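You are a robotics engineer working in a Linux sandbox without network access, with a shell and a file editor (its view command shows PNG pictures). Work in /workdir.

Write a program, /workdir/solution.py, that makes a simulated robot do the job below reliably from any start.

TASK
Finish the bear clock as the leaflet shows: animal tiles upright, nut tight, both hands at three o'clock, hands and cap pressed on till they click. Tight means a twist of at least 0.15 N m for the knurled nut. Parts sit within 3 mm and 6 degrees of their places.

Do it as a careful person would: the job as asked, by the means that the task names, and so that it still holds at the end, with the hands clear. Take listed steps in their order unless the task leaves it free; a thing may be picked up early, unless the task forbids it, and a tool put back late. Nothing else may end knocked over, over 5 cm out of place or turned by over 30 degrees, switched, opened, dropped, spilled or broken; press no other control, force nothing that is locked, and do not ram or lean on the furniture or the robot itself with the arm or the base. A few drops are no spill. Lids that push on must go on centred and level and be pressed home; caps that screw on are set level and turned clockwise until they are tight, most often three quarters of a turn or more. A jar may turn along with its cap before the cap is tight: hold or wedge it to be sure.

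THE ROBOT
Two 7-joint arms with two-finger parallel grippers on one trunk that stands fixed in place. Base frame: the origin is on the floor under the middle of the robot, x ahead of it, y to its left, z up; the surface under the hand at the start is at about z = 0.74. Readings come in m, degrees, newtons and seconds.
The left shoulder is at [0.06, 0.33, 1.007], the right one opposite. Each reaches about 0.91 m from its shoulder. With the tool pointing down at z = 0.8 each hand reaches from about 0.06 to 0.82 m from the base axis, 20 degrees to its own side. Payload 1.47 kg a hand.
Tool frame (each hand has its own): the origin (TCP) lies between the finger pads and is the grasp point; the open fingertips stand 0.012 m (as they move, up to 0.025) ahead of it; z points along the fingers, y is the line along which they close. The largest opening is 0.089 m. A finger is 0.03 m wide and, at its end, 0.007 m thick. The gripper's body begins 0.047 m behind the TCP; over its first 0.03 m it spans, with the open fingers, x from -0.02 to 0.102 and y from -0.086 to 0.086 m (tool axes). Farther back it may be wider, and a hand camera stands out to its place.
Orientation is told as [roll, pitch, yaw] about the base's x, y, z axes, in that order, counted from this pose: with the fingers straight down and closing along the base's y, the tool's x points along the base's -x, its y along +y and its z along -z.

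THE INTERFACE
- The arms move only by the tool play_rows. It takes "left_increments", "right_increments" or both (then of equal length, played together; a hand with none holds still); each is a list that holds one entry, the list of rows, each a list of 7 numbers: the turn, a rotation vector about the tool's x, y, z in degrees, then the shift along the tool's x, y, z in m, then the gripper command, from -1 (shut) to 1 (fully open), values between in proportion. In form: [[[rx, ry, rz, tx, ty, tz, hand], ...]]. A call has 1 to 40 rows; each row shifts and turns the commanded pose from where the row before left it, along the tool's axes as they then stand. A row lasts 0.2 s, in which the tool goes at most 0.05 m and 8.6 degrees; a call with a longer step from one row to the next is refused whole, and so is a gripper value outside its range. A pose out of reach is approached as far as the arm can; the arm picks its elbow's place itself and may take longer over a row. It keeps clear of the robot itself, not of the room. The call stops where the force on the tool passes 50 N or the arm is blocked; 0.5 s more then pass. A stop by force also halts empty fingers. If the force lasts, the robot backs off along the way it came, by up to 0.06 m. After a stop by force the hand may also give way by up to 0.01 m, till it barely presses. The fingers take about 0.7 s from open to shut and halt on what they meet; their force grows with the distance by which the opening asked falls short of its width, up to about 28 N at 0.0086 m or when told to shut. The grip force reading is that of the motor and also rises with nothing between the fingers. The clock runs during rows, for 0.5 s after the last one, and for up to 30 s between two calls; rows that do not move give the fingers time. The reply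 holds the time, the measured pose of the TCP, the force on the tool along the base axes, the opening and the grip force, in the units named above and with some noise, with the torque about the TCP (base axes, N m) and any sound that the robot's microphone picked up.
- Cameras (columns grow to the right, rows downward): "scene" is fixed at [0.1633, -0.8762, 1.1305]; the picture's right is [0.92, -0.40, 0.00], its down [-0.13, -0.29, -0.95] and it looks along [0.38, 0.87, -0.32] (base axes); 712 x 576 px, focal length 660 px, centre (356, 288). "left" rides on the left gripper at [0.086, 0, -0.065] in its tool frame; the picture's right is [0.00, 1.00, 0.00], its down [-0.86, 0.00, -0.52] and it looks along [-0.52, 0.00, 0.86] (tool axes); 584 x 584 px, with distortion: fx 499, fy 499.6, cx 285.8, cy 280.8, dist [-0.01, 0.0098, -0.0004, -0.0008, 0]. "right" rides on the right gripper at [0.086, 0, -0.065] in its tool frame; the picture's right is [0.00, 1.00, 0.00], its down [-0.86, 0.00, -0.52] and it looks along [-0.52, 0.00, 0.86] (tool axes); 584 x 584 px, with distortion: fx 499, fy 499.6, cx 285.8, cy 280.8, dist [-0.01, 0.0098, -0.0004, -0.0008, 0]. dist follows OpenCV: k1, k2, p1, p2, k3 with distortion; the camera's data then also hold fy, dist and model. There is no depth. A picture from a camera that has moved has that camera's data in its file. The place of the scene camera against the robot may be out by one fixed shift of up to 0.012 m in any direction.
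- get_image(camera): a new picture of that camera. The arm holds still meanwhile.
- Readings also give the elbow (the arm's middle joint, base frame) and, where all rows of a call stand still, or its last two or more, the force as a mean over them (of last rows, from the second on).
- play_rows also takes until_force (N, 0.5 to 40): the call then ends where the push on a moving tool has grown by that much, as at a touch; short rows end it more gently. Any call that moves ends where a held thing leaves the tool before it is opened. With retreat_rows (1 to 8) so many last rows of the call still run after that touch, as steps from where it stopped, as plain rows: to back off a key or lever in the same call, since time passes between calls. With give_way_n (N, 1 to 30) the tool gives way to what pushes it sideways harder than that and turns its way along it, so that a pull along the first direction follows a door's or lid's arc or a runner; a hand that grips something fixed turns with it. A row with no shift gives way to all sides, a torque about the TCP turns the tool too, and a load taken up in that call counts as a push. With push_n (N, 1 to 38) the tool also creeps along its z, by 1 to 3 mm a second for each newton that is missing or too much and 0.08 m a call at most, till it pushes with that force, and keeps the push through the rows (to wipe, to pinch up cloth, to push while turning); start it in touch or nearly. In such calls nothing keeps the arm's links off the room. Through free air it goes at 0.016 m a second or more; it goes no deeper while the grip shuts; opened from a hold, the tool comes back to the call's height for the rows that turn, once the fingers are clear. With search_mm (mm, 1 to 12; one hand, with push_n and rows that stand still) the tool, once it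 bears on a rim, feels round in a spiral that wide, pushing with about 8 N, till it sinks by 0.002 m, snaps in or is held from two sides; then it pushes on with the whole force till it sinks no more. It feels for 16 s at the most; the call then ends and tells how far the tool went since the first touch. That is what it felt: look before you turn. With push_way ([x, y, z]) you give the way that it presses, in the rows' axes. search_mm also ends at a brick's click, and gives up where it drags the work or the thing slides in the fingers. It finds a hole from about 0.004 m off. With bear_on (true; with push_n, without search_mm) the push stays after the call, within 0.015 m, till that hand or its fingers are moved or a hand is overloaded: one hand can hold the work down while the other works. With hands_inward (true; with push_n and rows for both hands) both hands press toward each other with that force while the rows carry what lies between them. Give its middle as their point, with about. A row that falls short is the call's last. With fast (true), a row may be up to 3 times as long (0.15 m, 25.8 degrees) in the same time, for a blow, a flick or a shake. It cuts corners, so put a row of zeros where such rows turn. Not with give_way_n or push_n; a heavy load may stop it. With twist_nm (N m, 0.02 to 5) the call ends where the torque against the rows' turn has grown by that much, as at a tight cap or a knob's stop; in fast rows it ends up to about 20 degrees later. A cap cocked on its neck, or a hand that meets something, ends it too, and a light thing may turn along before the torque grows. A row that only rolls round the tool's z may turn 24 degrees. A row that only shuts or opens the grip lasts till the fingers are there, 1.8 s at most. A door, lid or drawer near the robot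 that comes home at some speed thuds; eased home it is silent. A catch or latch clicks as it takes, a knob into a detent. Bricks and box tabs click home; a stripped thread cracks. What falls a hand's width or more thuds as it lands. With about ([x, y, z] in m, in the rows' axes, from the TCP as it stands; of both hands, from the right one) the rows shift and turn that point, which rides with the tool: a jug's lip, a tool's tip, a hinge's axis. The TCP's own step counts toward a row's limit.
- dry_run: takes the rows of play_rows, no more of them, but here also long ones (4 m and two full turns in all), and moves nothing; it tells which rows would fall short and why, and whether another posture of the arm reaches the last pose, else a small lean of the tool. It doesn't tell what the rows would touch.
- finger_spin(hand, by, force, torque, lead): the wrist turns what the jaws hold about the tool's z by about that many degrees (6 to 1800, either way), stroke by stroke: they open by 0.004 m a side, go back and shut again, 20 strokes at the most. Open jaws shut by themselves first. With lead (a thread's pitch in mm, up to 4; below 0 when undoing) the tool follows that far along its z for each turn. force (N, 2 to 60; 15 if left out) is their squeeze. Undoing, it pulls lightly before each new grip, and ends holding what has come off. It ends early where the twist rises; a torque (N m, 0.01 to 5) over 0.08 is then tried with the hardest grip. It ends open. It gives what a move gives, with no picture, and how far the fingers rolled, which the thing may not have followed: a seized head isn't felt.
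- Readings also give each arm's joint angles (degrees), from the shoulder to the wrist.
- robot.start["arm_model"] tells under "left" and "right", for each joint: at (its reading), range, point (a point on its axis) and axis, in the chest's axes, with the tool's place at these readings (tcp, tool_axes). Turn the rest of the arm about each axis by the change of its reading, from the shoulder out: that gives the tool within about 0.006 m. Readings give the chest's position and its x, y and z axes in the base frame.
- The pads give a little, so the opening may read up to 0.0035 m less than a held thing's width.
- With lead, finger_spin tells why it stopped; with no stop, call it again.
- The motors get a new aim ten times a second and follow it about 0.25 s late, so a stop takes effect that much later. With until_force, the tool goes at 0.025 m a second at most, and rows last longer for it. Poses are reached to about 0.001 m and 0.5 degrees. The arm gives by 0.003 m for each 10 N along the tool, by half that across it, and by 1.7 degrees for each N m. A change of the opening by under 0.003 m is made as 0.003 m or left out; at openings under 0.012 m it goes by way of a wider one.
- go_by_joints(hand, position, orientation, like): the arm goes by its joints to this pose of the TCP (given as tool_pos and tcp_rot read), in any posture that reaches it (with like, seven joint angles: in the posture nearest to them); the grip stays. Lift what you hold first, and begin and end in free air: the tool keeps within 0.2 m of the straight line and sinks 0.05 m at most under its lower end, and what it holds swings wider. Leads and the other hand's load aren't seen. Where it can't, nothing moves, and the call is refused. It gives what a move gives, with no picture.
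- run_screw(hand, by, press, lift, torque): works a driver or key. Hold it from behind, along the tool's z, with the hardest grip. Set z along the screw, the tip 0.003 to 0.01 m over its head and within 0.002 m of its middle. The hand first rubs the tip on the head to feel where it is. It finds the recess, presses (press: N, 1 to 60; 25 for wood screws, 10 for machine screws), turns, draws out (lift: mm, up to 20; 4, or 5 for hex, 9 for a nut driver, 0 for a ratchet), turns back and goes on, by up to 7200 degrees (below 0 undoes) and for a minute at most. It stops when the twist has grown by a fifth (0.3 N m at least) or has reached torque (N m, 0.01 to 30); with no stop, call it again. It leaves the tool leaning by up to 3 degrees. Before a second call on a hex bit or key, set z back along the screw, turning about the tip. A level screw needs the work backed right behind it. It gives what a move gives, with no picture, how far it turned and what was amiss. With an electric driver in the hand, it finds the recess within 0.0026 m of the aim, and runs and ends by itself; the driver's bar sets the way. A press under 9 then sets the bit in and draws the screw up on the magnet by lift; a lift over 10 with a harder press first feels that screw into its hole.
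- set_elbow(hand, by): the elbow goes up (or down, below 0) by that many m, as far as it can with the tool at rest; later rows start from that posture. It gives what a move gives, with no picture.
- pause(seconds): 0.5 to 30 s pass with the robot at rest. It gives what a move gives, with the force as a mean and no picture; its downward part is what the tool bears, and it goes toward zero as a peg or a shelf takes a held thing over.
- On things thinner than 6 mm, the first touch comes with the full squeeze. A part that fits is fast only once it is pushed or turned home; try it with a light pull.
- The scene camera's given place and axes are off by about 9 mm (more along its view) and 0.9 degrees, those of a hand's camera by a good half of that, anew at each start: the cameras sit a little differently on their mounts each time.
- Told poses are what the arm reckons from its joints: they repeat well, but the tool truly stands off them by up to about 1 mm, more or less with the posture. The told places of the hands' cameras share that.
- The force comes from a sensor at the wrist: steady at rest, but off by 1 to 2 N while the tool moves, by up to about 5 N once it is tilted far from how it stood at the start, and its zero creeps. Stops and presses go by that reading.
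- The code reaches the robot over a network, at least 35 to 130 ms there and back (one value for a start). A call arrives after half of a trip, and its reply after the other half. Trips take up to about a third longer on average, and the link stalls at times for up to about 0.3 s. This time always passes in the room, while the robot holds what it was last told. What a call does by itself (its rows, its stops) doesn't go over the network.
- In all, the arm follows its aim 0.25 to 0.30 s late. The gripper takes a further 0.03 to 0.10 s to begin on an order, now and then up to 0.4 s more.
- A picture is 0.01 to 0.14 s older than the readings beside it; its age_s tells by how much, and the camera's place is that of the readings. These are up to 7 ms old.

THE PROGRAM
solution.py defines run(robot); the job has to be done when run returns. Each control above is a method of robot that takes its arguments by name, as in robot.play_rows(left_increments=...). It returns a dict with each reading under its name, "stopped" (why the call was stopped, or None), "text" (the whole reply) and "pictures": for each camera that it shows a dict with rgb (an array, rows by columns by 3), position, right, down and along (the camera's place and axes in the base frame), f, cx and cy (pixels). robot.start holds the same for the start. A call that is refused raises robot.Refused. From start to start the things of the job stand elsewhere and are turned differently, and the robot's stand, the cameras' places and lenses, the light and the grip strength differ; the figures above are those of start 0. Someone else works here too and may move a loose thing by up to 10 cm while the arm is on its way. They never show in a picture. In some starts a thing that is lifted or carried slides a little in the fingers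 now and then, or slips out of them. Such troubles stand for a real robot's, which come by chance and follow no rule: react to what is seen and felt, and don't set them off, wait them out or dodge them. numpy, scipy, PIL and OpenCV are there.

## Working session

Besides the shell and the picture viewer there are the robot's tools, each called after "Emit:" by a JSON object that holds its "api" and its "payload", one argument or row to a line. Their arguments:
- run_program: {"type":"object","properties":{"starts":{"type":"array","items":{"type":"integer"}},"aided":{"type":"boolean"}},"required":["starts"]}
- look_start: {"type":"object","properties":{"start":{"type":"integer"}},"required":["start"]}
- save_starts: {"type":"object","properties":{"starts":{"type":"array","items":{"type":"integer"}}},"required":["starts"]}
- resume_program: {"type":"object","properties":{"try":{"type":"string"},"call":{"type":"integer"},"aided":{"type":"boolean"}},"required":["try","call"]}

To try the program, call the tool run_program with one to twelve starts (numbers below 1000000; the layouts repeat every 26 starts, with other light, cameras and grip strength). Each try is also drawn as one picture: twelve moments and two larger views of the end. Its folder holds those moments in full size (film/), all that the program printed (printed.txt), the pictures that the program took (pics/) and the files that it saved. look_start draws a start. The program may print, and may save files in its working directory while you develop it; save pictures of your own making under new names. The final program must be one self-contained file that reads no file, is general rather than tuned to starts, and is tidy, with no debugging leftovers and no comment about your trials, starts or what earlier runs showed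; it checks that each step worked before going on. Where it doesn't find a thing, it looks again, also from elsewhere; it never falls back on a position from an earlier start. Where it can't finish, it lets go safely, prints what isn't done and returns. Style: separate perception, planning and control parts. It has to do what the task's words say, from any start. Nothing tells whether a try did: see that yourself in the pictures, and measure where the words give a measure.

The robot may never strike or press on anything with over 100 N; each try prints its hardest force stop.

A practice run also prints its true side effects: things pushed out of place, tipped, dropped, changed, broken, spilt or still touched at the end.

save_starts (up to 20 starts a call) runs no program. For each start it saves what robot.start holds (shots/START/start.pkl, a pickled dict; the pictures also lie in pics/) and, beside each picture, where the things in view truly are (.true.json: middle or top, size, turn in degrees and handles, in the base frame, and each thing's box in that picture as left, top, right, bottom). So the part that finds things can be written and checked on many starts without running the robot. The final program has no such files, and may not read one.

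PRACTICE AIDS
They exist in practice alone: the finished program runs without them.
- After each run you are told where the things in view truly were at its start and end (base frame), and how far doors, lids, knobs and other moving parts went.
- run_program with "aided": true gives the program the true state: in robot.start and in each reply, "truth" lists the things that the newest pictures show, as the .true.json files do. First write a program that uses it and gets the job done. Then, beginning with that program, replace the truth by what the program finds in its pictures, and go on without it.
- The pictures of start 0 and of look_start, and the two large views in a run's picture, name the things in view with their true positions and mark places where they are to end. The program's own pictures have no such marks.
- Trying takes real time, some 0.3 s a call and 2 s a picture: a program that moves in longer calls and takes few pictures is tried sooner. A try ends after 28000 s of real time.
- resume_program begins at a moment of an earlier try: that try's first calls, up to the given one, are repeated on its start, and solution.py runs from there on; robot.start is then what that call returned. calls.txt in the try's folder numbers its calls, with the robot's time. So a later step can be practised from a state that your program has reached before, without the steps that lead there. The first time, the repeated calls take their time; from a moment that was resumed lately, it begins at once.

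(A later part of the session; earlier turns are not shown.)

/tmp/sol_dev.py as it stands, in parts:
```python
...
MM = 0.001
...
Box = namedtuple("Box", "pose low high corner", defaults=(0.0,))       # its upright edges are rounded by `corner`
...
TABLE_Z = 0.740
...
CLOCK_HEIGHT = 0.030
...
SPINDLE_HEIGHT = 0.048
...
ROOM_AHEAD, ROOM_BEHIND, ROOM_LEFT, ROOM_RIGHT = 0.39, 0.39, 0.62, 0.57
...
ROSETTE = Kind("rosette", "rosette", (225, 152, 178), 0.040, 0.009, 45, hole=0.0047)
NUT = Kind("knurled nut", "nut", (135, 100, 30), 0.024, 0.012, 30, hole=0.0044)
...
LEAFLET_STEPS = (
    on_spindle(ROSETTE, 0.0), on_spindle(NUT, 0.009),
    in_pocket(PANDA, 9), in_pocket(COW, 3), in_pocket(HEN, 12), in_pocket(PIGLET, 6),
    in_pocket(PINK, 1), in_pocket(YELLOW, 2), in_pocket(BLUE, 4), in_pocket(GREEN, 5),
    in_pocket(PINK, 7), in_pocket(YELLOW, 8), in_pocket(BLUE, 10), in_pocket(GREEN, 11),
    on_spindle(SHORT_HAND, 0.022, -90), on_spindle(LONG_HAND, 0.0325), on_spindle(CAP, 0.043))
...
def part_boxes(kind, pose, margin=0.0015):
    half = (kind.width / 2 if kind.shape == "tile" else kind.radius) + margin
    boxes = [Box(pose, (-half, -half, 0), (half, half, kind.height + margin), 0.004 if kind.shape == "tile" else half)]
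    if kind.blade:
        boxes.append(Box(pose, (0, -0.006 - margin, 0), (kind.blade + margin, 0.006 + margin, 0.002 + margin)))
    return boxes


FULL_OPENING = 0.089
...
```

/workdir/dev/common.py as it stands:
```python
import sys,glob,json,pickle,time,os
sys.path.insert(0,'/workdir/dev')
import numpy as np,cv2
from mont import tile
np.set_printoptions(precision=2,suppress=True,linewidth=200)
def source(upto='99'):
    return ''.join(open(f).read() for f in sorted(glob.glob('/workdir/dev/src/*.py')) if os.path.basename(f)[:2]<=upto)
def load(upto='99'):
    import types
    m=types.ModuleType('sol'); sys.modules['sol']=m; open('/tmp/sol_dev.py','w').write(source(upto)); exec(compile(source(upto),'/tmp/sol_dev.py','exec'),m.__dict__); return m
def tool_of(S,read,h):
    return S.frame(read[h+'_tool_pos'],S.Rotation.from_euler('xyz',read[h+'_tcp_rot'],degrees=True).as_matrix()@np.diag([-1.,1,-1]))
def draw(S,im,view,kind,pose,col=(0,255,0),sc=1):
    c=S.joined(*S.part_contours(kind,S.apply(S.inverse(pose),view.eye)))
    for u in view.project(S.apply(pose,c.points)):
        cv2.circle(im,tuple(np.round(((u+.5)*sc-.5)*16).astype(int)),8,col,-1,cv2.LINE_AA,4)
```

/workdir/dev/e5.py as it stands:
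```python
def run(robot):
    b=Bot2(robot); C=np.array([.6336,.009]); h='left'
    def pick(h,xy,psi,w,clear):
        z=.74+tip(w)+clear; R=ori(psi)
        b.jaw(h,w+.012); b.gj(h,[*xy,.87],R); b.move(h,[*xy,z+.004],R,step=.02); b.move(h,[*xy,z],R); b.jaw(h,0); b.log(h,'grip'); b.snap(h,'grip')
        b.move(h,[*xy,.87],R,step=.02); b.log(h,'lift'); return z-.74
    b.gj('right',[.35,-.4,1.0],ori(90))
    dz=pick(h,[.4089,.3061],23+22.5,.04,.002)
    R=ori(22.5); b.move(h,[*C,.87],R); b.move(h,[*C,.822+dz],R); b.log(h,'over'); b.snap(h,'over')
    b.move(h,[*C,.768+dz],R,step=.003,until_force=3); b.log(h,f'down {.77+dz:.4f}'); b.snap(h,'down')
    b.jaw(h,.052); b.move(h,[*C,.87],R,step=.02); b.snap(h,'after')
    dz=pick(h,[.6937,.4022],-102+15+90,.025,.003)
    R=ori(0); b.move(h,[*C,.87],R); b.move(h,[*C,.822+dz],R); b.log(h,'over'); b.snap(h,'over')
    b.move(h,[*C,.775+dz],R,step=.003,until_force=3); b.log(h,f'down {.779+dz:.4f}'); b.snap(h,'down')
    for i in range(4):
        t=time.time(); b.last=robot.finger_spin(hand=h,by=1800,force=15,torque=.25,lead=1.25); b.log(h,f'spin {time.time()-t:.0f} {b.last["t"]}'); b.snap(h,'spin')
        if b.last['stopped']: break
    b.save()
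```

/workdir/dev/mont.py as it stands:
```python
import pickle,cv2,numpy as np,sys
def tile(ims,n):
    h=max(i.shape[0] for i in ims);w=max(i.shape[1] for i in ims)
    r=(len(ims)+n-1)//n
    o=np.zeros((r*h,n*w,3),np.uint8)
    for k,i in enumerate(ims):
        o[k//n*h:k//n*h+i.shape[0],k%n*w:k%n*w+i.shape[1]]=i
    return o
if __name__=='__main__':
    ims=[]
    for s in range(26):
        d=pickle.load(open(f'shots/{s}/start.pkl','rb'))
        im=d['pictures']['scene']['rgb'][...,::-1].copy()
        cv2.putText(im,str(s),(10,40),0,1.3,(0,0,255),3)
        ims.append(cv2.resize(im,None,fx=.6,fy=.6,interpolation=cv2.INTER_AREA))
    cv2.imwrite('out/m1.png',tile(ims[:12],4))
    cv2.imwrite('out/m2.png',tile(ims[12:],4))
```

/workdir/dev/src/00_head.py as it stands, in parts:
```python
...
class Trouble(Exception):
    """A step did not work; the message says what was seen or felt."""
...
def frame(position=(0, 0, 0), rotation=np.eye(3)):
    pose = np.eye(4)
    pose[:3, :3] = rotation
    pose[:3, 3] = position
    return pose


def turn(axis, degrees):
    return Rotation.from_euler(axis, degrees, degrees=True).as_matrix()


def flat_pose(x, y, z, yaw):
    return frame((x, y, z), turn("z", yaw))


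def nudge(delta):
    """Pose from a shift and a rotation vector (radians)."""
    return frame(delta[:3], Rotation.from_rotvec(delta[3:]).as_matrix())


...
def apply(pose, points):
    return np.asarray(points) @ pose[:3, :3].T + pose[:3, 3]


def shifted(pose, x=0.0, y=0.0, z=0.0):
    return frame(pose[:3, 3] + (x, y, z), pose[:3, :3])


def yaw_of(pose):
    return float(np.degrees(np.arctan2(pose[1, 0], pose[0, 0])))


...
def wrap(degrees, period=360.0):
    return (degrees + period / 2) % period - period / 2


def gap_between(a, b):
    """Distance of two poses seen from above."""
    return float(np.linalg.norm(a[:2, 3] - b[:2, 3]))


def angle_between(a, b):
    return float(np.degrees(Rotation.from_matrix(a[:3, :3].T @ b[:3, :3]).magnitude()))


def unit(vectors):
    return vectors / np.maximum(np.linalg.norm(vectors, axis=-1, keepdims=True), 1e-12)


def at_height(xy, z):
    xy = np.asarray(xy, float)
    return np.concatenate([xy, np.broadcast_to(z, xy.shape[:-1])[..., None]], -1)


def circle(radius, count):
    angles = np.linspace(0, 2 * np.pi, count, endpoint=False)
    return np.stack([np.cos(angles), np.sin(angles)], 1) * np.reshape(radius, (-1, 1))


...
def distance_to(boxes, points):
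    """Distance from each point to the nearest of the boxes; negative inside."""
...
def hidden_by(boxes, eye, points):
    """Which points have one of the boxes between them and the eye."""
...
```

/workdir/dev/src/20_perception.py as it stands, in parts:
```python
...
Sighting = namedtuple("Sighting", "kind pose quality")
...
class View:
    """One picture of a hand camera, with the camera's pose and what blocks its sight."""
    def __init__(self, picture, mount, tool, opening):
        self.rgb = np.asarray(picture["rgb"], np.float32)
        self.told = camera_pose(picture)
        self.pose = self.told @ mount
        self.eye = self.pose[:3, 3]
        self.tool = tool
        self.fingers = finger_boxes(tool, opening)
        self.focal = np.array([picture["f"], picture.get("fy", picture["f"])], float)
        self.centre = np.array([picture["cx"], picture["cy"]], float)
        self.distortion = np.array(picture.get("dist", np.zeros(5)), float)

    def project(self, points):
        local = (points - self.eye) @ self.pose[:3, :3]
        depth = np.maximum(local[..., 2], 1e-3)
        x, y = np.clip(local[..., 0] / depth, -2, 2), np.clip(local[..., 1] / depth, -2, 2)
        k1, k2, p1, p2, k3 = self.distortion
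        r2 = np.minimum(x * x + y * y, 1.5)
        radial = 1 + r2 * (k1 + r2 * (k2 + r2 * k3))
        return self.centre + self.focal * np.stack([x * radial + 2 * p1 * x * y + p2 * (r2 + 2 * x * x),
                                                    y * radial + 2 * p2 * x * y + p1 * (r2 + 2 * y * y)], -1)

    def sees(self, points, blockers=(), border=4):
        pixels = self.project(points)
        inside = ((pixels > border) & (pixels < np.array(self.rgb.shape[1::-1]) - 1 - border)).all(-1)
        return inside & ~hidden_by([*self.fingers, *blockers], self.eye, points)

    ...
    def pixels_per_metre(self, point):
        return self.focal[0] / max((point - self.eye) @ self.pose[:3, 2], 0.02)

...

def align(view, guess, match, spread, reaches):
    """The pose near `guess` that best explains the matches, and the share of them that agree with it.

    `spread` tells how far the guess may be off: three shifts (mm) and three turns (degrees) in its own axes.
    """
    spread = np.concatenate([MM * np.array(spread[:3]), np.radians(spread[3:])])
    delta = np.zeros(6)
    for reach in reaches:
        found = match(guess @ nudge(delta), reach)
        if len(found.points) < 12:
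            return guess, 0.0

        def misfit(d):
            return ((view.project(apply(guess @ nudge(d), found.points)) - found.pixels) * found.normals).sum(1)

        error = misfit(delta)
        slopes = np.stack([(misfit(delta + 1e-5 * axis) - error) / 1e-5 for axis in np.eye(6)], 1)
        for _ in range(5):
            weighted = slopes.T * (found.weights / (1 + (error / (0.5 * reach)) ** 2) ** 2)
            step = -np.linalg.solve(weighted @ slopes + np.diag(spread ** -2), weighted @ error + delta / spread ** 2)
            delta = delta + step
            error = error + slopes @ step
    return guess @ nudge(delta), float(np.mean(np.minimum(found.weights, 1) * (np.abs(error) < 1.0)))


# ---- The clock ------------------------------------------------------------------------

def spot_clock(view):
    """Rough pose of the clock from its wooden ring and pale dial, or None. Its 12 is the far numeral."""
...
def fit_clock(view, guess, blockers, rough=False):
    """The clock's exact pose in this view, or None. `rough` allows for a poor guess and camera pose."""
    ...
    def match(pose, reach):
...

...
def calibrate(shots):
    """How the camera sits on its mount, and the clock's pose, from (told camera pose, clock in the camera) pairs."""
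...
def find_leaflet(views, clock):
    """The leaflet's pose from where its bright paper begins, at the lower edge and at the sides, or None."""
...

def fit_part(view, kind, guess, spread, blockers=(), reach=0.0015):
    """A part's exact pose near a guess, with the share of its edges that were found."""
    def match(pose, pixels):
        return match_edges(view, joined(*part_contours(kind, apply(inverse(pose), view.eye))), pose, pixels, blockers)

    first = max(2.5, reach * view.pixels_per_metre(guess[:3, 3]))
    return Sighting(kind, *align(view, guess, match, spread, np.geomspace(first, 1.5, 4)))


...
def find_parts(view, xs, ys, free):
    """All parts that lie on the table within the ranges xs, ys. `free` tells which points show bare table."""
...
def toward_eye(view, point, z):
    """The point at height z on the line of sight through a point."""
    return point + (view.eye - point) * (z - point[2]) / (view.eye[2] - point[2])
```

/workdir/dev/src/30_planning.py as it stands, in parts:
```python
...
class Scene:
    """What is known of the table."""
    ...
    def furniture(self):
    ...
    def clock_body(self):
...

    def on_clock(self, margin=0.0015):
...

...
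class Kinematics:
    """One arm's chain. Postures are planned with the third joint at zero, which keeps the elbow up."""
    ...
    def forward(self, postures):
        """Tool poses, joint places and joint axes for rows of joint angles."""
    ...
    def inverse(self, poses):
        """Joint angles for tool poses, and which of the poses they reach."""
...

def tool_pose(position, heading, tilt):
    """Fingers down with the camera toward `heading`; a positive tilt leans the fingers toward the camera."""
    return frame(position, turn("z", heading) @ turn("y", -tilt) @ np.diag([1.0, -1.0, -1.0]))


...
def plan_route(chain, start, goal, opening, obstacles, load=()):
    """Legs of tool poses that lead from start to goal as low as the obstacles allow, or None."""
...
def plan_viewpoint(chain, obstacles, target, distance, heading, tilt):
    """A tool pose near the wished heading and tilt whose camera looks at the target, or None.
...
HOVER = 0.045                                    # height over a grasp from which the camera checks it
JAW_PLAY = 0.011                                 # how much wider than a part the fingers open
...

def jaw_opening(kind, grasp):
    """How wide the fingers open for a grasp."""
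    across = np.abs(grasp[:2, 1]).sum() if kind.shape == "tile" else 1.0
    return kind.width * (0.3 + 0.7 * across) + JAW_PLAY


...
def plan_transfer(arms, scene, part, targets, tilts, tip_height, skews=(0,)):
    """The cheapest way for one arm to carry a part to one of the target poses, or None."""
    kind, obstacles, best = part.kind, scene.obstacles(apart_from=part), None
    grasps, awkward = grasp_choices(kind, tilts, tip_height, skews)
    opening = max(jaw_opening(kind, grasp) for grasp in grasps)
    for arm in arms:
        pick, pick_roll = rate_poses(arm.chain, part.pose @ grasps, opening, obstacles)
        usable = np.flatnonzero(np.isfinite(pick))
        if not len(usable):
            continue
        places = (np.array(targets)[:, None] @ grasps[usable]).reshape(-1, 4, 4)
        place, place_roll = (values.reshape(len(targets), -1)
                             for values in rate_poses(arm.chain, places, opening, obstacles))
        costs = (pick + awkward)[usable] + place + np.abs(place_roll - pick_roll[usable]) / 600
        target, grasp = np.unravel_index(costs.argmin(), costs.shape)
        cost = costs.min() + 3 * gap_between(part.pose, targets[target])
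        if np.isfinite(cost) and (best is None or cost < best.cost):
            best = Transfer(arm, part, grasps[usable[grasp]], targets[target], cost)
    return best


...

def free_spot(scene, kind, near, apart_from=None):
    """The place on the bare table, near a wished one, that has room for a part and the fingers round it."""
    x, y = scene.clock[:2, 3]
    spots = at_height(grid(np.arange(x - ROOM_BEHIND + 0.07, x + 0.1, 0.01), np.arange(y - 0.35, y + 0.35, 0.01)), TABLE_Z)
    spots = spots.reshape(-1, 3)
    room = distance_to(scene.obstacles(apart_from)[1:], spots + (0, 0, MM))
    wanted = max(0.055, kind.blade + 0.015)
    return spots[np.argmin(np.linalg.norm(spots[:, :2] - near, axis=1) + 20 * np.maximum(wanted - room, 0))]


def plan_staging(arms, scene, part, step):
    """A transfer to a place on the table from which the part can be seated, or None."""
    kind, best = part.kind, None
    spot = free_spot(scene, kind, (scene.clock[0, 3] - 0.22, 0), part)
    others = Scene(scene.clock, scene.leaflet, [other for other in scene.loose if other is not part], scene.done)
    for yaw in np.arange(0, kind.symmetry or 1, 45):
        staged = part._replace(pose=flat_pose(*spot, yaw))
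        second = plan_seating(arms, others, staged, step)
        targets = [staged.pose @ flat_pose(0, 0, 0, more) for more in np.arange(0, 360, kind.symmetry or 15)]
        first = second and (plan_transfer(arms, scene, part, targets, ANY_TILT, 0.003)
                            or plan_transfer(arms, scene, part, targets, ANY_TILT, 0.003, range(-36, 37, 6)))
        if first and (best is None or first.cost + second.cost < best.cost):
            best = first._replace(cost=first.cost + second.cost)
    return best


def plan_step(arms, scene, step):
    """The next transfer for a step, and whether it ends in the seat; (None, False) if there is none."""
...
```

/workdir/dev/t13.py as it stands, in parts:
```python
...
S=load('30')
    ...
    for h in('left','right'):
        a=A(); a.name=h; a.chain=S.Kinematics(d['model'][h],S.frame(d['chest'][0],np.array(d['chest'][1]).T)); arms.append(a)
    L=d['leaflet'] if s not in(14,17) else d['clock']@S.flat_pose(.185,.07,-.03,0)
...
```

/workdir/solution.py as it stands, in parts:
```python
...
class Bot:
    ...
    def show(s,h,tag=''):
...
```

```bash
cd /workdir; python - <<'E'
p='dev/src/20_perception.py'; s=open(p).read()
a=s.index("def align("); b=s.index("# ---- The clock")
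s=s[:a]+'''def align(view, guess, match, spread, reaches, axes=np.eye(4)):
    """The pose near `guess` that best explains the matches, and the share of them that agree with it.

    `spread` tells how far the guess may be off: three shifts (mm) and three turns (degrees), along
    and about `axes`, which are given in the thing's own frame.
    """
    spread = np.concatenate([MM * np.array(spread[:3]), np.radians(spread[3:])])
    pivot, back, delta = guess @ axes, inverse(axes), np.zeros(6)
    for reach in reaches:
        found = match(pivot @ nudge(delta) @ back, reach)
        if len(found.points) < 12:
            return guess, 0.0

        def misfit(d):
            return ((view.project(apply(pivot @ nudge(d) @ back, found.points)) - found.pixels) * found.normals).sum(1)

        error = misfit(delta)
        slopes = np.stack([(misfit(delta + 1e-5 * axis) - error) / 1e-5 for axis in np.eye(6)], 1)
        for _ in range(5):
            weighted = slopes.T * (found.weights / (1 + (error / (0.5 * reach)) ** 2) ** 2)
            step = -np.linalg.solve(weighted @ slopes + np.diag(spread ** -2), weighted @ error + delta / spread ** 2)
            delta = delta + step
            error = error + slopes @ step
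    return pivot @ nudge(delta) @ back, float(np.mean(np.minimum(found.weights, 1) * (np.abs(error) < 1.0)))


'''+s[b:]
s=s.replace("def fit_part(view, kind, guess, spread, blockers=(), reach=0.0015):","def fit_part(view, kind, guess, spread, blockers=(), reach=0.0015, axes=np.eye(4)):")
s=s.replace("np.geomspace(first, 1.5, 4)))","np.geomspace(first, 1.5, 4), axes))")
s=s.rstrip()+'''


def fit_held(view, kind, held):
    """Where a part is in the fingers, given where it was. Between the pads it can only slide, pitch and spin."""
    across = unit(inverse(held)[:3, 1] * (1, 1, 0))
    axes = frame((0, 0, kind.height / 2), np.array([np.cross(across, (0, 0, 1)), across, (0, 0, 1)]).T)
    spin = 4 if kind.blade else 1
    guess = view.tool @ held
    best = fit_part(view, kind, guess, (1.0, 0.3, 1.0, 0.3, 1.5, spin), axes=axes)
    return best._replace(pose=inverse(view.tool) @ best.pose)


'''
open(p,'w').write(s)

p='dev/src/30_planning.py'; s=open(p).read()
s=s.replace('''    kind, obstacles, best = part.kind, scene.obstacles(apart_from=part), None
''','''    kind, best = part.kind, None
''')
s=s.replace('''    for arm in arms:
        pick, pick_roll''','''    for arm in arms:
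        obstacles = [*scene.obstacles(apart_from=part), arm.keep_out]
        pick, pick_roll''')
s=s.replace('''def tool_pose(position, heading, tilt):''','''def rest_pose(side):
    """Where an arm waits; side is 1 for the left one and -1 for the right."""
    return tool_pose((0.32, 0.34 * side, TABLE_Z + 0.29), 0, 0)


def rest_space(side):
    return Box(rest_pose(side) @ frame(rotation=turn("x", 180)), (-0.4, -0.09, -0.04), (0.13, 0.09, 0.5), 0.05)


def tool_pose(position, heading, tilt):''')
s=s.replace('''def free_spot(''','''def nearest_twin(kind, pose, reference):
    """The same resting pose of a symmetric part, told with the turn nearest to the reference's."""
    off = yaw_of(inverse(reference) @ pose)
    return pose @ flat_pose(0, 0, 0, (wrap(off, kind.symmetry) if kind.symmetry else 0) - off)


def free_spot(''')
open(p,'w').write(s)
p='dev/t13.py'; s=open(p).read()
s=s.replace("arms.append(a)","a.keep_out=S.rest_space(-1 if h=='left' else 1); arms.append(a)")
open(p,'w').write(s)
E
cat > dev/src/40_control.py <<'E'
# ======================================================================================
# Control: one arm
# ======================================================================================

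FINGERS_DOWN = np.diag([-1.0, 1.0, -1.0])        # the tool's axes when roll, pitch and yaw read zero
MOST_ROWS = 40


class Link:
    """The robot and its latest readings."""

    def __init__(self, robot):
        self.robot = robot
        self.readings = robot.start

    def call(self, control, **arguments):
        try:
            self.readings = getattr(self.robot, control)(**arguments)
        except self.robot.Refused as refusal:
            raise Trouble(f"{control} was refused: {refusal}") from refusal
        return self.readings

    def picture(self, camera):
        return self.robot.get_image(camera=camera)["pictures"][camera]


def between(a, b, share):
    way = Rotation.from_matrix(a[:3, :3].T @ b[:3, :3]).as_rotvec()
    return frame(a[:3, 3] + share * (b[:3, 3] - a[:3, 3]), a[:3, :3] @ Rotation.from_rotvec(share * way).as_matrix())


def paced(start, poses, stride=0.044, degrees=8.0):
    """One pose per row along a path, in even steps no longer than the stride and the angle."""
    path = [start, *poses]
    efforts = [max(np.linalg.norm(b[:3, 3] - a[:3, 3]) / stride, angle_between(a, b) / degrees, 1e-9)
               for a, b in zip(path, path[1:])]
    reached = np.concatenate([[0], np.cumsum(efforts)])
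    marks = np.interp(np.linspace(0, reached[-1], 1 + int(np.ceil(reached[-1])))[1:-1], reached, np.arange(len(path)))
    return [*(between(path[int(mark)], path[int(mark) + 1], mark % 1) for mark in marks), path[-1]]


class Arm:
    """One arm with its gripper and camera. `aim` is the pose that its rows have commanded so far."""

    def __init__(self, link, name):
        self.link, self.name = link, name
        start = link.robot.start
        side = 1 if name == "left" else -1
        self.chain = Kinematics(start["arm_model"][name], frame(start["chest position"], np.transpose(start["chest axes"])))
        self.rest, self.keep_out = rest_pose(side), rest_space(-side)
        self.mount = np.eye(4)
        self.aim = self.pose
        self.jaw = self.opening

    def reading(self, name):
        return np.array(self.link.readings[f"{self.name}_{name}"], float)

    @property
    def pose(self):
        return frame(self.reading("tool_pos"), turn("xyz", self.reading("tcp_rot")) @ FINGERS_DOWN)

    @property
    def opening(self):
        return float(self.reading("width"))

    def look(self):
        return View(self.link.picture(self.name), self.mount, self.pose, self.opening)

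    def play(self, poses, **options):
        """Run through the poses, one per row. Tells why the rows ended early, or None."""
        grip = float(np.clip(2 * self.jaw / FULL_OPENING - 1, -1, 1))
        for first in range(0, len(poses), MOST_ROWS):
            path = [self.aim, *poses[first:first + MOST_ROWS]]
            steps = [inverse(a) @ b for a, b in zip(path, path[1:])]
            rows = [[*np.round(Rotation.from_matrix(step[:3, :3]).as_rotvec(degrees=True), 5).tolist(),
                     *np.round(step[:3, 3], 7).tolist(), grip] for step in steps]
            stopped = self.link.call("play_rows", **{f"{self.name}_increments": [rows]}, **options)["stopped"]
            self.aim = path[-1]
            if stopped or "push_n" in options:
                self.aim = self.pose
                return stopped
        return None

    def glide(self, legs):
        """Move through free air along legs of poses, and come to rest."""
        poses = []
        for leg in legs:
            poses += paced(poses[-1] if poses else self.aim, leg)
            poses.append(poses[-1])
        stopped = self.play([*poses, poses[-1]])
        if stopped:
            raise Trouble(f"the {self.name} arm stopped on its way: {stopped}")
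        astray = np.linalg.norm(self.pose[:3, 3] - self.aim[:3, 3]) > 0.002 or angle_between(self.pose, self.aim) > 1.2
        self.aim = between(self.aim, self.pose, 1.0 if astray else 0.3)

    def rise(self, height):
        self.glide([[shifted(self.aim, z=height)]])

    def lower(self, goal, force, stride=0.002):
        """Go to the goal until something pushes back. Tells how far above the goal the tool has stayed."""
        if self.play(paced(self.aim, [goal], stride, 2.0), until_force=force):
            self.aim = shifted(goal, z=self.pose[2, 3] - goal[2, 3])
        return self.pose[2, 3] - goal[2, 3]

    def press(self, force, rows, **options):
        """Push straight down with a force. Tells whether something clicked."""
        down = inverse(self.aim)[:3, 2] * -1
        self.play([self.aim] * rows, push_n=force, push_way=down.tolist(), **options)
        return any(sound in str(self.link.readings.get("heard")) for sound in ("snap", "click"))

    def set_jaw(self, opening):
        if abs(opening - self.jaw) > MM:
            self.jaw = opening
            self.play([self.aim])

    def swing(self, posture):
        """Go by the joints to a posture."""
        pose = self.chain.forward(np.array([posture]))[0][0]
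        angles = Rotation.from_matrix(pose[:3, :3] @ FINGERS_DOWN).as_euler("xyz", degrees=True)
        self.link.call("go_by_joints", hand=self.name, position=pose[:3, 3].tolist(), orientation=angles.tolist(),
                       like=np.asarray(posture).tolist())
        self.aim = self.pose

    def raise_elbow(self):
        """Go to the place of rest with the elbow upright and the wrist rolled as it is."""
        posture = self.chain.inverse(np.array([self.rest]))[0][0]
        self.swing([*posture[:6], np.clip(self.reading("joint angles")[6], -150, 150)])


E
cat > dev/src/50_task.py <<'E'
# ======================================================================================
# Control: the job
# ======================================================================================

TIGHT_TWIST = 0.25                               # N m; the task asks for 0.15
THREAD_PITCH = 1.25                              # mm


class Job:
    def __init__(self, robot):
        self.link = Link(robot)
        self.arms = [Arm(self.link, name) for name in ("left", "right")]
        self.scene = Scene(flat_pose(0.64, 0, TABLE_Z + CLOCK_HEIGHT, 0))
        self.at_work = None

    # ---- Getting about ----------------------------------------------------------------

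    def travel(self, arm, goal, load=()):
        if self.at_work not in (None, arm):
            self.travel(self.at_work, self.at_work.rest)
        self.at_work = arm
        obstacles = [*self.scene.obstacles(), arm.keep_out]
        legs = plan_route(arm.chain, arm.aim, goal, max(arm.opening, arm.jaw), obstacles, load)
        if legs is None:
            raise Trouble(f"there is no clear way for the {arm.name} arm")
        arm.glide(legs)

    def view_of(self, arm, target, distance, heading=0, tilt=28):
        """A picture of the target, or None where the arm can find no place to look from."""
        pose = plan_viewpoint(arm.chain, [*self.scene.obstacles(), arm.keep_out], target, distance, heading, tilt)
        if pose is None:
            return None
        arm.set_jaw(FULL_OPENING)
        self.travel(arm, pose)
        return arm.look()

    # ---- Finding things ---------------------------------------------------------------

    def calibrate_camera(self, arm):
        """Find the clock and how this arm's camera sits, from views all round. Returns the views."""
        views, shots = [], []
        for distance, heading, tilt in ((0.42, 0, 28), (0.30, 115, 5), (0.28, 0, 10), (0.30, -115, 5),
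                                        (0.36, -50, 20), (0.36, 50, 20), (0.45, 0, 10)):
            view = self.view_of(arm, self.scene.clock[:3, 3], distance, heading, tilt)
            rough = spot_clock(view) if view else None
            clock = None if rough is None else fit_clock(view, rough, [], rough=True)
            if clock is None:
                continue
            views.append(view)
            shots.append((view.told, inverse(view.pose) @ clock))
            self.scene.clock = flat_pose(*clock[:2, 3], TABLE_Z + CLOCK_HEIGHT, yaw_of(clock))
            if len(shots) >= 4:
                mount, clock, error = calibrate(shots)
                if error < 0.0012:
                    arm.mount, self.scene.clock = mount, clock
                    for view in views:
                        view.remount(mount)
                    return views
                del shots[0], views[0]
        raise Trouble(f"the {arm.name} camera did not find the clock")

    def note_parts(self, view):
        """Bring the list of loose parts up to date from a picture."""
        scene = self.scene
        x, y = scene.clock[:2, 3]
        solid = [*scene.furniture()[1:], *scene.clock_body()]

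        def bare(points):
            return (distance_to(solid, points) > 0.003) & ~hidden_by(scene.furniture()[-1:], view.eye, points) & \
                (distance_to(solid, toward_eye(view, points, scene.clock[2, 3])) > 0.002)

        found = find_parts(view, (x - ROOM_BEHIND, x + ROOM_AHEAD), (y - ROOM_RIGHT, y + ROOM_LEFT), bare)
        for old in scene.loose:
            around = apply(old.pose, at_height(circle(old.kind.radius + 0.004, 12), 0.005))
            in_plain_sight = view.sees(around).all() and bare(around).all() and view.pixels_per_metre(around[0]) > 1800
            if not in_plain_sight and all(gap_between(old.pose, new.pose) > 0.015 for new in found):
                found.append(old)
        scene.loose = found

    def survey(self, arm):
        """Look over the arm's side of the table. Returns the views."""
        side = np.sign(arm.rest[1, 3])
        views = []
        for ahead, aside in ((-0.17, 0.16), (-0.10, 0.38), (0.14, 0.32)):
            view = self.view_of(arm, self.scene.clock[:3, 3] + (ahead, aside * side, -CLOCK_HEIGHT), 0.36)
            if view:
                self.note_parts(view)
                views.append(view)
        return views

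    def prepare(self):
        views = []
        for arm in self.arms:
            arm.raise_elbow()
        for arm in self.arms:
            self.travel(arm, arm.rest)
        for arm in self.arms[::-1]:
            views += self.calibrate_camera(arm)
            views += self.survey(arm)
        self.scene.leaflet = find_leaflet(views, self.scene.clock)

    # ---- Handling a part --------------------------------------------------------------

    def pick(self, plan):
        """Take a part from the table. Returns its pose in the tool's frame."""
        arm, kind = plan.arm, plan.part.kind
        arm.set_jaw(jaw_opening(kind, plan.grasp))
        self.travel(arm, shifted(plan.part.pose @ plan.grasp, z=HOVER))
        self.note_parts(arm.look())
        part = next((p for p in self.scene.loose if p.kind is kind and gap_between(p.pose, plan.part.pose) < 0.005), None)
        if part is None or part is plan.part:
            self.scene.loose = [other for other in self.scene.loose if other is not plan.part]
            raise Trouble(f"the {kind.name} is no longer where it was")
        pose = nearest_twin(kind, part.pose, plan.part.pose)
        if angle_between(pose, plan.part.pose) > 10:
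            raise Trouble(f"the {kind.name} has been turned")
        pose = flat_pose(*pose[:2, 3], TABLE_Z, yaw_of(pose))
        grasp = pose @ plan.grasp
        arm.glide([[shifted(grasp, z=0.018)]])
        if arm.lower(grasp, 5, stride=0.005) > 0.002:
            raise Trouble(f"the fingers met something over the {kind.name}")
        arm.set_jaw(0)
        if not -0.0035 < arm.opening - kind.width < jaw_opening(kind, plan.grasp) - JAW_PLAY - kind.width + 0.002:
            raise Trouble(f"the fingers closed to {arm.opening:.4f} m on the {kind.name}")
        self.scene.loose = [other for other in self.scene.loose if other is not part]
        return centred_between_pads(kind, inverse(arm.pose) @ pose)

    def carry(self, arm, kind, held, goal):
        load = apply(held, [(x, y, 0) for box in part_boxes(kind, np.eye(4), 0)
                            for x in (box.low[0], box.high[0]) for y in (box.low[1], box.high[1])])
        arm.rise(0.03)
        self.travel(arm, goal @ inverse(held), load)

    def let_go(self, arm, kind):
        arm.set_jaw(arm.opening + JAW_PLAY)
        arm.rise(max(HOVER, self.scene.clock[2, 3] + SPINDLE_HEIGHT + 0.035 - arm.aim[2, 3]) if kind.shape != "tile" else HOVER)

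    def put_down(self, arm, kind, held, target):
        self.carry(arm, kind, held, shifted(target, z=0.025))
        held = fit_held(arm.look(), kind, held).pose
        arm.glide([[shifted(target, z=0.008) @ inverse(held)]])
        arm.lower(shifted(target, z=-0.002) @ inverse(held), 3)
        self.let_go(arm, kind)
        self.scene.loose.append(Sighting(kind, target, 0.0))
        self.note_parts(arm.look())

    def sight_seat(self, arm, step, held):
        """From one picture, the clock's pose and the part's pose in the fingers."""
        view = arm.look()
        part = fit_held(view, step.kind, held)
        if part.quality < 0.3:
            raise Trouble(f"the {step.kind.name} is not seen in the fingers")
        blockers = [*self.scene.on_clock(), *part_boxes(step.kind, view.tool @ part.pose)]
        clock = fit_clock(view, self.scene.clock, blockers)
        if clock is None:
            raise Trouble("the clock is not where it was")
        return flat_pose(*clock[:2, 3], self.scene.clock[2, 3], yaw_of(clock)), part.pose

    def seat(self, arm, step, held, target):
        kind = step.kind
        place = inverse(self.scene.clock) @ target
        entry = (0 if kind.shape == "tile" else SPINDLE_HEIGHT) - place[2, 3]
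        self.carry(arm, kind, held, shifted(target, z=entry + (0.014 if kind.shape == "tile" else 0.007)))
        clock, held = self.sight_seat(arm, step, held)
        goal = clock @ place @ inverse(held)
        arm.glide([[shifted(goal, z=entry + 0.003)]])
        slack = {"tile": 0.002, "rosette": 0.002, "nut": 0.010, "hand": 0.004, "cap": 0.004}[kind.shape]
        short = arm.lower(shifted(goal, z=-0.001), 4) - 0.001
        for _ in range(3):
            if short < slack:
                break
            arm.press(8, 3, search_mm=3)
            short = arm.lower(shifted(arm.aim, z=goal[2, 3] - 0.001 - arm.aim[2, 3]), 4) - 0.001
        else:
            raise Trouble(f"the {kind.name} stays {short / MM:.1f} mm above its place")
        if kind is NUT:
            self.tighten(arm)
        elif kind.shape in ("hand", "cap"):
            if not any(arm.press(force, 6) for force in (15, 25, 32)):
                print("no click")
        self.let_go(arm, kind)
        self.scene.done.append(step)
        arm.look()

    def tighten(self, arm):
        for _ in range(5):
            reply = self.link.call("finger_spin", hand=arm.name, by=1800, force=15, torque=TIGHT_TWIST, lead=THREAD_PITCH)
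            arm.aim, arm.jaw = arm.pose, arm.opening
            if "torque" in str(reply["stopped"]):
                return
        raise Trouble("the nut does not get tight")

    def carry_out(self, step):
        for _ in range(6):
            try:
                if not any(part.kind is step.kind for part in self.scene.loose):
                    for arm in self.arms:
                        self.survey(arm)
                plan, seats = plan_step(self.arms, self.scene, step)
                if plan is None:
                    raise Trouble(f"the {step.kind.name} is not within reach")
                held = self.pick(plan)
                if seats:
                    return self.seat(plan.arm, step, held, plan.target)
                self.put_down(plan.arm, step.kind, held, plan.target)
            except Trouble as trouble:
                print(trouble)
                if self.at_work.jaw == 0:
                    raise
        raise Trouble(f"the {step.kind.name} could not be put in its place")

    def run(self):
        self.prepare()
        for step in LEAFLET_STEPS:
            self.carry_out(step)
        self.view_of(self.at_work, self.scene.clock[:3, 3], 0.28)
        self.travel(self.at_work, self.at_work.rest)


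def run(robot):
    try:
        Job(robot).run()
    except Trouble as trouble:
        print("Not done:", trouble)
E
python - <<'E'
p='/workdir/dev/src/20_perception.py'; s=open(p).read()
s=s.replace('''        self.pose = self.told @ mount
        self.eye = self.pose[:3, 3]
        self.tool = tool
''','''        self.remount(mount)
        self.tool = tool
''')
s=s.replace('''    def project(self, points):''','''    def remount(self, mount):
        self.pose = self.told @ mount
        self.eye = self.pose[:3, 3]

    def project(self, points):''',1)
s=s.replace("    return point + (view.eye - point) * (z - point[2]) / (view.eye[2] - point[2])","    return point + (view.eye - point) * (z - point[..., 2:]) / (view.eye[2] - point[..., 2:])")
open(p,'w').write(s)
p='/workdir/dev/src/30_planning.py'; s=open(p).read()
s=s.replace('''def jaw_opening(''','''def centred_between_pads(kind, held):
    """A part's pose in the tool once the closing pads have centred it and, if it has flats, squared it."""
    if kind.shape in ("tile", "rosette"):
        across = np.degrees(np.arctan2(held[1, 1], held[1, 0]))
        held = held @ flat_pose(0, 0, 0, wrap(across - (22.5 if kind is ROSETTE else 0), 45 if kind is ROSETTE else 90))
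    return shifted(held, y=-held[1, 3])


def jaw_opening(''')
open(p,'w').write(s)
E
cat > dev/hook.py <<'E'


# ---- dev hook ----
import pickle as _pk, time as _tm, traceback as _tb, builtins as _bi
_LOG = open("log.txt", "w", buffering=1)
_EV = []
_T = [0.0]
np.set_printoptions(precision=2, suppress=True, linewidth=250)
def _log(*a): _bi.print(f"{_T[0]:6.1f}", *a, file=_LOG)
def print(*a): _bi.print(f"{_T[0]:.0f}", *a); _log("PRINT", *a)
def _d(a, b):
    e = inverse(a) @ b
    return np.r_[e[:3, 3] * 1e3, Rotation.from_matrix(e[:3, :3]).as_rotvec(degrees=True)]
_call = Link.call
_N = [0]
def _c(self, control, **k):
    r = _call(self, control, **k); _T[0] = r["t"]; _N[0] += 1
    h = k.get("hand") or ("left" if "left_increments" in k else "right")
    n = len(k[h + "_increments"][0]) if control == "play_rows" else ""
    o = {a: b for a, b in k.items() if "increments" not in a and a not in ("hand", "position", "orientation", "like", "push_way")}
    x = {a: b for a, b in r.items() if not a.startswith(("left", "right", "chest", "stopped")) and a not in ("t", "text", "truth", "pictures")}
    _log(f"#{_N[0]}", h[0], control[:6], n, o or "", np.array(r[h + "_tool_pos"]) * 1e3, "F", r[h + "_force"], "Mz", r[h + "_moment"][2], "w", r[h + "_width"], "J", np.round(r[h + "_joint angles"]).astype(int), x or "", (r["stopped"] or "")[:150].replace("the force on the tool changed by as much as was asked; the commanded pose now lies on the row's line, as far al", "TOUCH")[:110])
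    return r
Link.call = _c
_pic = Link.picture
def _p(self, camera):
    _N[0] += 1
    return _pic(self, camera)
Link.picture = _p
_look = Arm.look
def _l(self):
    pic = self.link.picture(self.name)
    v = View(pic, self.mount, self.pose, self.opening); v.n = len(_EV)
    pic = dict(pic); pic["rgb"] = cv2.imencode(".png", np.asarray(pic["rgb"]))[1]
    _EV.append(dict(pic=pic, arm=self.name, mount=self.mount, tool=self.pose, opening=self.opening, call=_N[0], fits=[],
                    clock=_JOB[0].scene.clock, leaflet=_JOB[0].scene.leaflet, done=[(s.kind.name, s.seat) for s in _JOB[0].scene.done]))
    _log(f"#{_N[0]} picture {v.n}", self.name, "pose-aim", _d(self.aim, self.pose))
    return v
Arm.look = _l
def _wrap(name, show):
    f = globals()[name]
    def g(*a, **k):
        t = _tm.process_time(); r = f(*a, **k); show(r, _tm.process_time() - t, *a, **k); return r
    globals()[name] = g
def _rec(v, *x): _EV[v.n]["fits"].append(x)
def _sp(r, t, v, *a, **k):
    _log("   parts", f"{t:.1f}s", [f"{s.kind.name[:5]} {s.pose[0,3]*1e3:.1f} {s.pose[1,3]*1e3:.1f} {yaw_of(s.pose):.0f} q{s.quality:.2f}" for s in r])
    for s in r: _rec(v, "part", s.kind.name, s.pose, s.quality)
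_wrap("find_parts", _sp)
def _sh(r, t, v, kind, held, *a, **k):
    _log("   held", kind.name, _d(held, r.pose), f"q{r.quality:.2f} {t:.1f}s"); _rec(v, "held", kind.name, v.tool @ r.pose, r.quality, held)
_wrap("fit_held", _sh)
def _sc(r, t, v, guess, *a, **k):
    _log("   clock", None if r is None else _d(guess, r)); _rec(v, "clock", None, r, 0, guess)
_wrap("fit_clock", _sc)
_wrap("calibrate", lambda r, t, *a: _log("   calib", _d(np.eye(4), r[0]), r[1][:3, 3] * 1e3, round(yaw_of(r[1]), 2), "err", round(r[2] * 1e3, 2)))
_wrap("find_leaflet", lambda r, t, *a: _log("   leaflet", None if r is None else (r[:2, 3] * 1e3, round(yaw_of(r))), f"{t:.1f}s"))
def _ss(r, t, arms, scene, step):
    p = r[0]
    _log("PLAN", step.kind.name, r[1], p and (p.arm.name, p.part.pose[:2, 3] * 1e3, "tilt", round(np.degrees(np.arcsin(p.grasp[2, 0]))), "cost", round(p.cost, 2)), f"{t:.1f}s")
_wrap("plan_step", _ss)
_JOB = []
_init = Job.__init__
def _i(self, robot): _JOB.append(self); _init(self, robot)
Job.__init__ = _i
_run = run
def run(robot):
    try:
        _run(robot)
    except Exception:
        _log(_tb.format_exc()); _bi.print(_tb.format_exc()[-600:])
    _pk.dump(dict(ev=_EV, mounts={a.name: a.mount for a in _JOB[0].arms}), open("ev.pkl", "wb"))
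    _bi.print("sim time", _T[0], "calls", _N[0])
E
cat > dev/build.py <<'E'
import sys; sys.path.insert(0,'/workdir/dev')
from common import source
s=source()
if 'final' not in sys.argv[1:]:
    for f in sys.argv[1:]: s+='\n'+open(f).read()
    s+=open('/workdir/dev/hook.py').read()
open('/workdir/solution.py','w').write(s); compile(s,'s','exec'); print(len(s.splitlines()),'lines')
E
python dev/build.py; python dev/t13.py 0 8 13 19
```

```text
1535 lines
0 3s rose:l10 knur:l0 pand:l0 cow :r10 hen :l20 pigl:r0 pink:r10 yell:r0 blue:r0 gree:l0 pink:r0 yell:l0 blue:l0 gree:l10 shor:r0 long:r0 cap:l20(2.9)>l0
8 9s rose:l0 knur:l10>l0 pand:l0 cow :l20 hen :r0(2.9)>l27 pigl:r0 pink:l27 yell:r20 blue:r10 gree:l0 pink:r42(6.1)>l0 yell:l0 blue:l10 gree:l20 shor:r0>l0 long:r0>l0 cap:l0
13 3s rose:r10 knur:l0>r0 pand:l0 cow :r0 hen :r20 pigl:r0 pink:r20 yell:r10 blue:r20 gree:r0 pink:r0 yell:r0 blue:r10 gree:l33 shor:r0 long:r0 cap:l20>r0
19 5s rose:r0 knur:l0>r0 pand:l0 cow :r10 hen :r0(2.8)>r20 pigl:r0 pink:r10 yell:r0 blue:r0 gree:r10 pink:r0 yell:r20 blue:l10 gree:l52(7.7)>r20 shor:r0 long:r0 cap:l10>r0
```

Emit:
{"api": "run_program", "payload": {
  "starts": [0]
}}

```text
start 0: the program ran to its end; ended at 393 s after 97 calls; force stops 0; side effects: bc tile3 is still touched; picture: runs/010_start0/film.png
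truly, at the start (base frame, m): cow hour tile middle [0.575, 0.173, 0.747], turned -2.0 degrees; flower tile middle [0.457, -0.069, 0.747], turned -120.0 degrees; flower tile middle [0.442, 0.177, 0.747], turned -118.0 degrees; hen hour tile middle [0.509, -0.258, 0.747], turned -179.0 degrees; flower tile middle [0.508, 0.255, 0.747], turned -86.0 degrees; piglet hour tile middle [0.565, -0.209, 0.747], turned -86.0 degrees; flower tile middle [0.643, 0.35, 0.747], turned -49.0 degrees; flower tile middle [0.622, -0.205, 0.747], turned 162.0 degrees; panda hour tile middle [0.712, 0.205, 0.747], turned -118.0 degrees; flower tile middle [0.681, -0.184, 0.747], turned -75.0 degrees; flower tile middle [0.631, 0.239, 0.747], turned -101.0 degrees; flower tile middle [0.79, -0.303, 0.747], turned -151.0 degrees; rosette middle [0.409, 0.305, 0.744], turned 23.0 degrees; knurled nut middle [0.694, 0.402, 0.746], turned -102.0 degrees; short clock hand middle [0.547, -0.392, 0.745], turned 119.0 degrees; long clock hand middle [0.568, -0.333, 0.745], turned 83.0 degrees
truly, at the end (base frame, m): cow hour tile middle [0.619, -0.108, 0.773], turned -93.0 degrees; flower tile middle [0.457, -0.069, 0.747], turned -120.0 degrees; flower tile middle [0.442, 0.177, 0.747], turned -118.0 degrees; hen hour tile middle [0.509, -0.258, 0.747], turned -179.0 degrees; flower tile middle [0.508, 0.255, 0.747], turned -86.0 degrees; piglet hour tile middle [0.565, -0.209, 0.747], turned -86.0 degrees; flower tile middle [0.643, 0.35, 0.747], turned -49.0 degrees; flower tile middle [0.622, -0.205, 0.747], turned 162.0 degrees; panda hour tile middle [0.63, 0.102, 0.772], turned -93.0 degrees; flower tile middle [0.681, -0.184, 0.747], turned -75.0 degrees; flower tile middle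 [0.631, 0.239, 0.747], turned -101.0 degrees; flower tile middle [0.79, -0.303, 0.747], turned -151.0 degrees; rosette middle [0.625, -0.003, 0.774], turned -3.0 degrees; knurled nut middle [0.625, -0.002, 0.785], turned -179.0 degrees; short clock hand middle [0.547, -0.392, 0.745], turned 119.0 degrees; long clock hand middle [0.568, -0.333, 0.745], turned 83.0 degrees
393 the cow tile stays 4.2 mm above its place
393 Not done: the cow tile stays 4.2 mm above its place
sim time 392.7 calls 97
```

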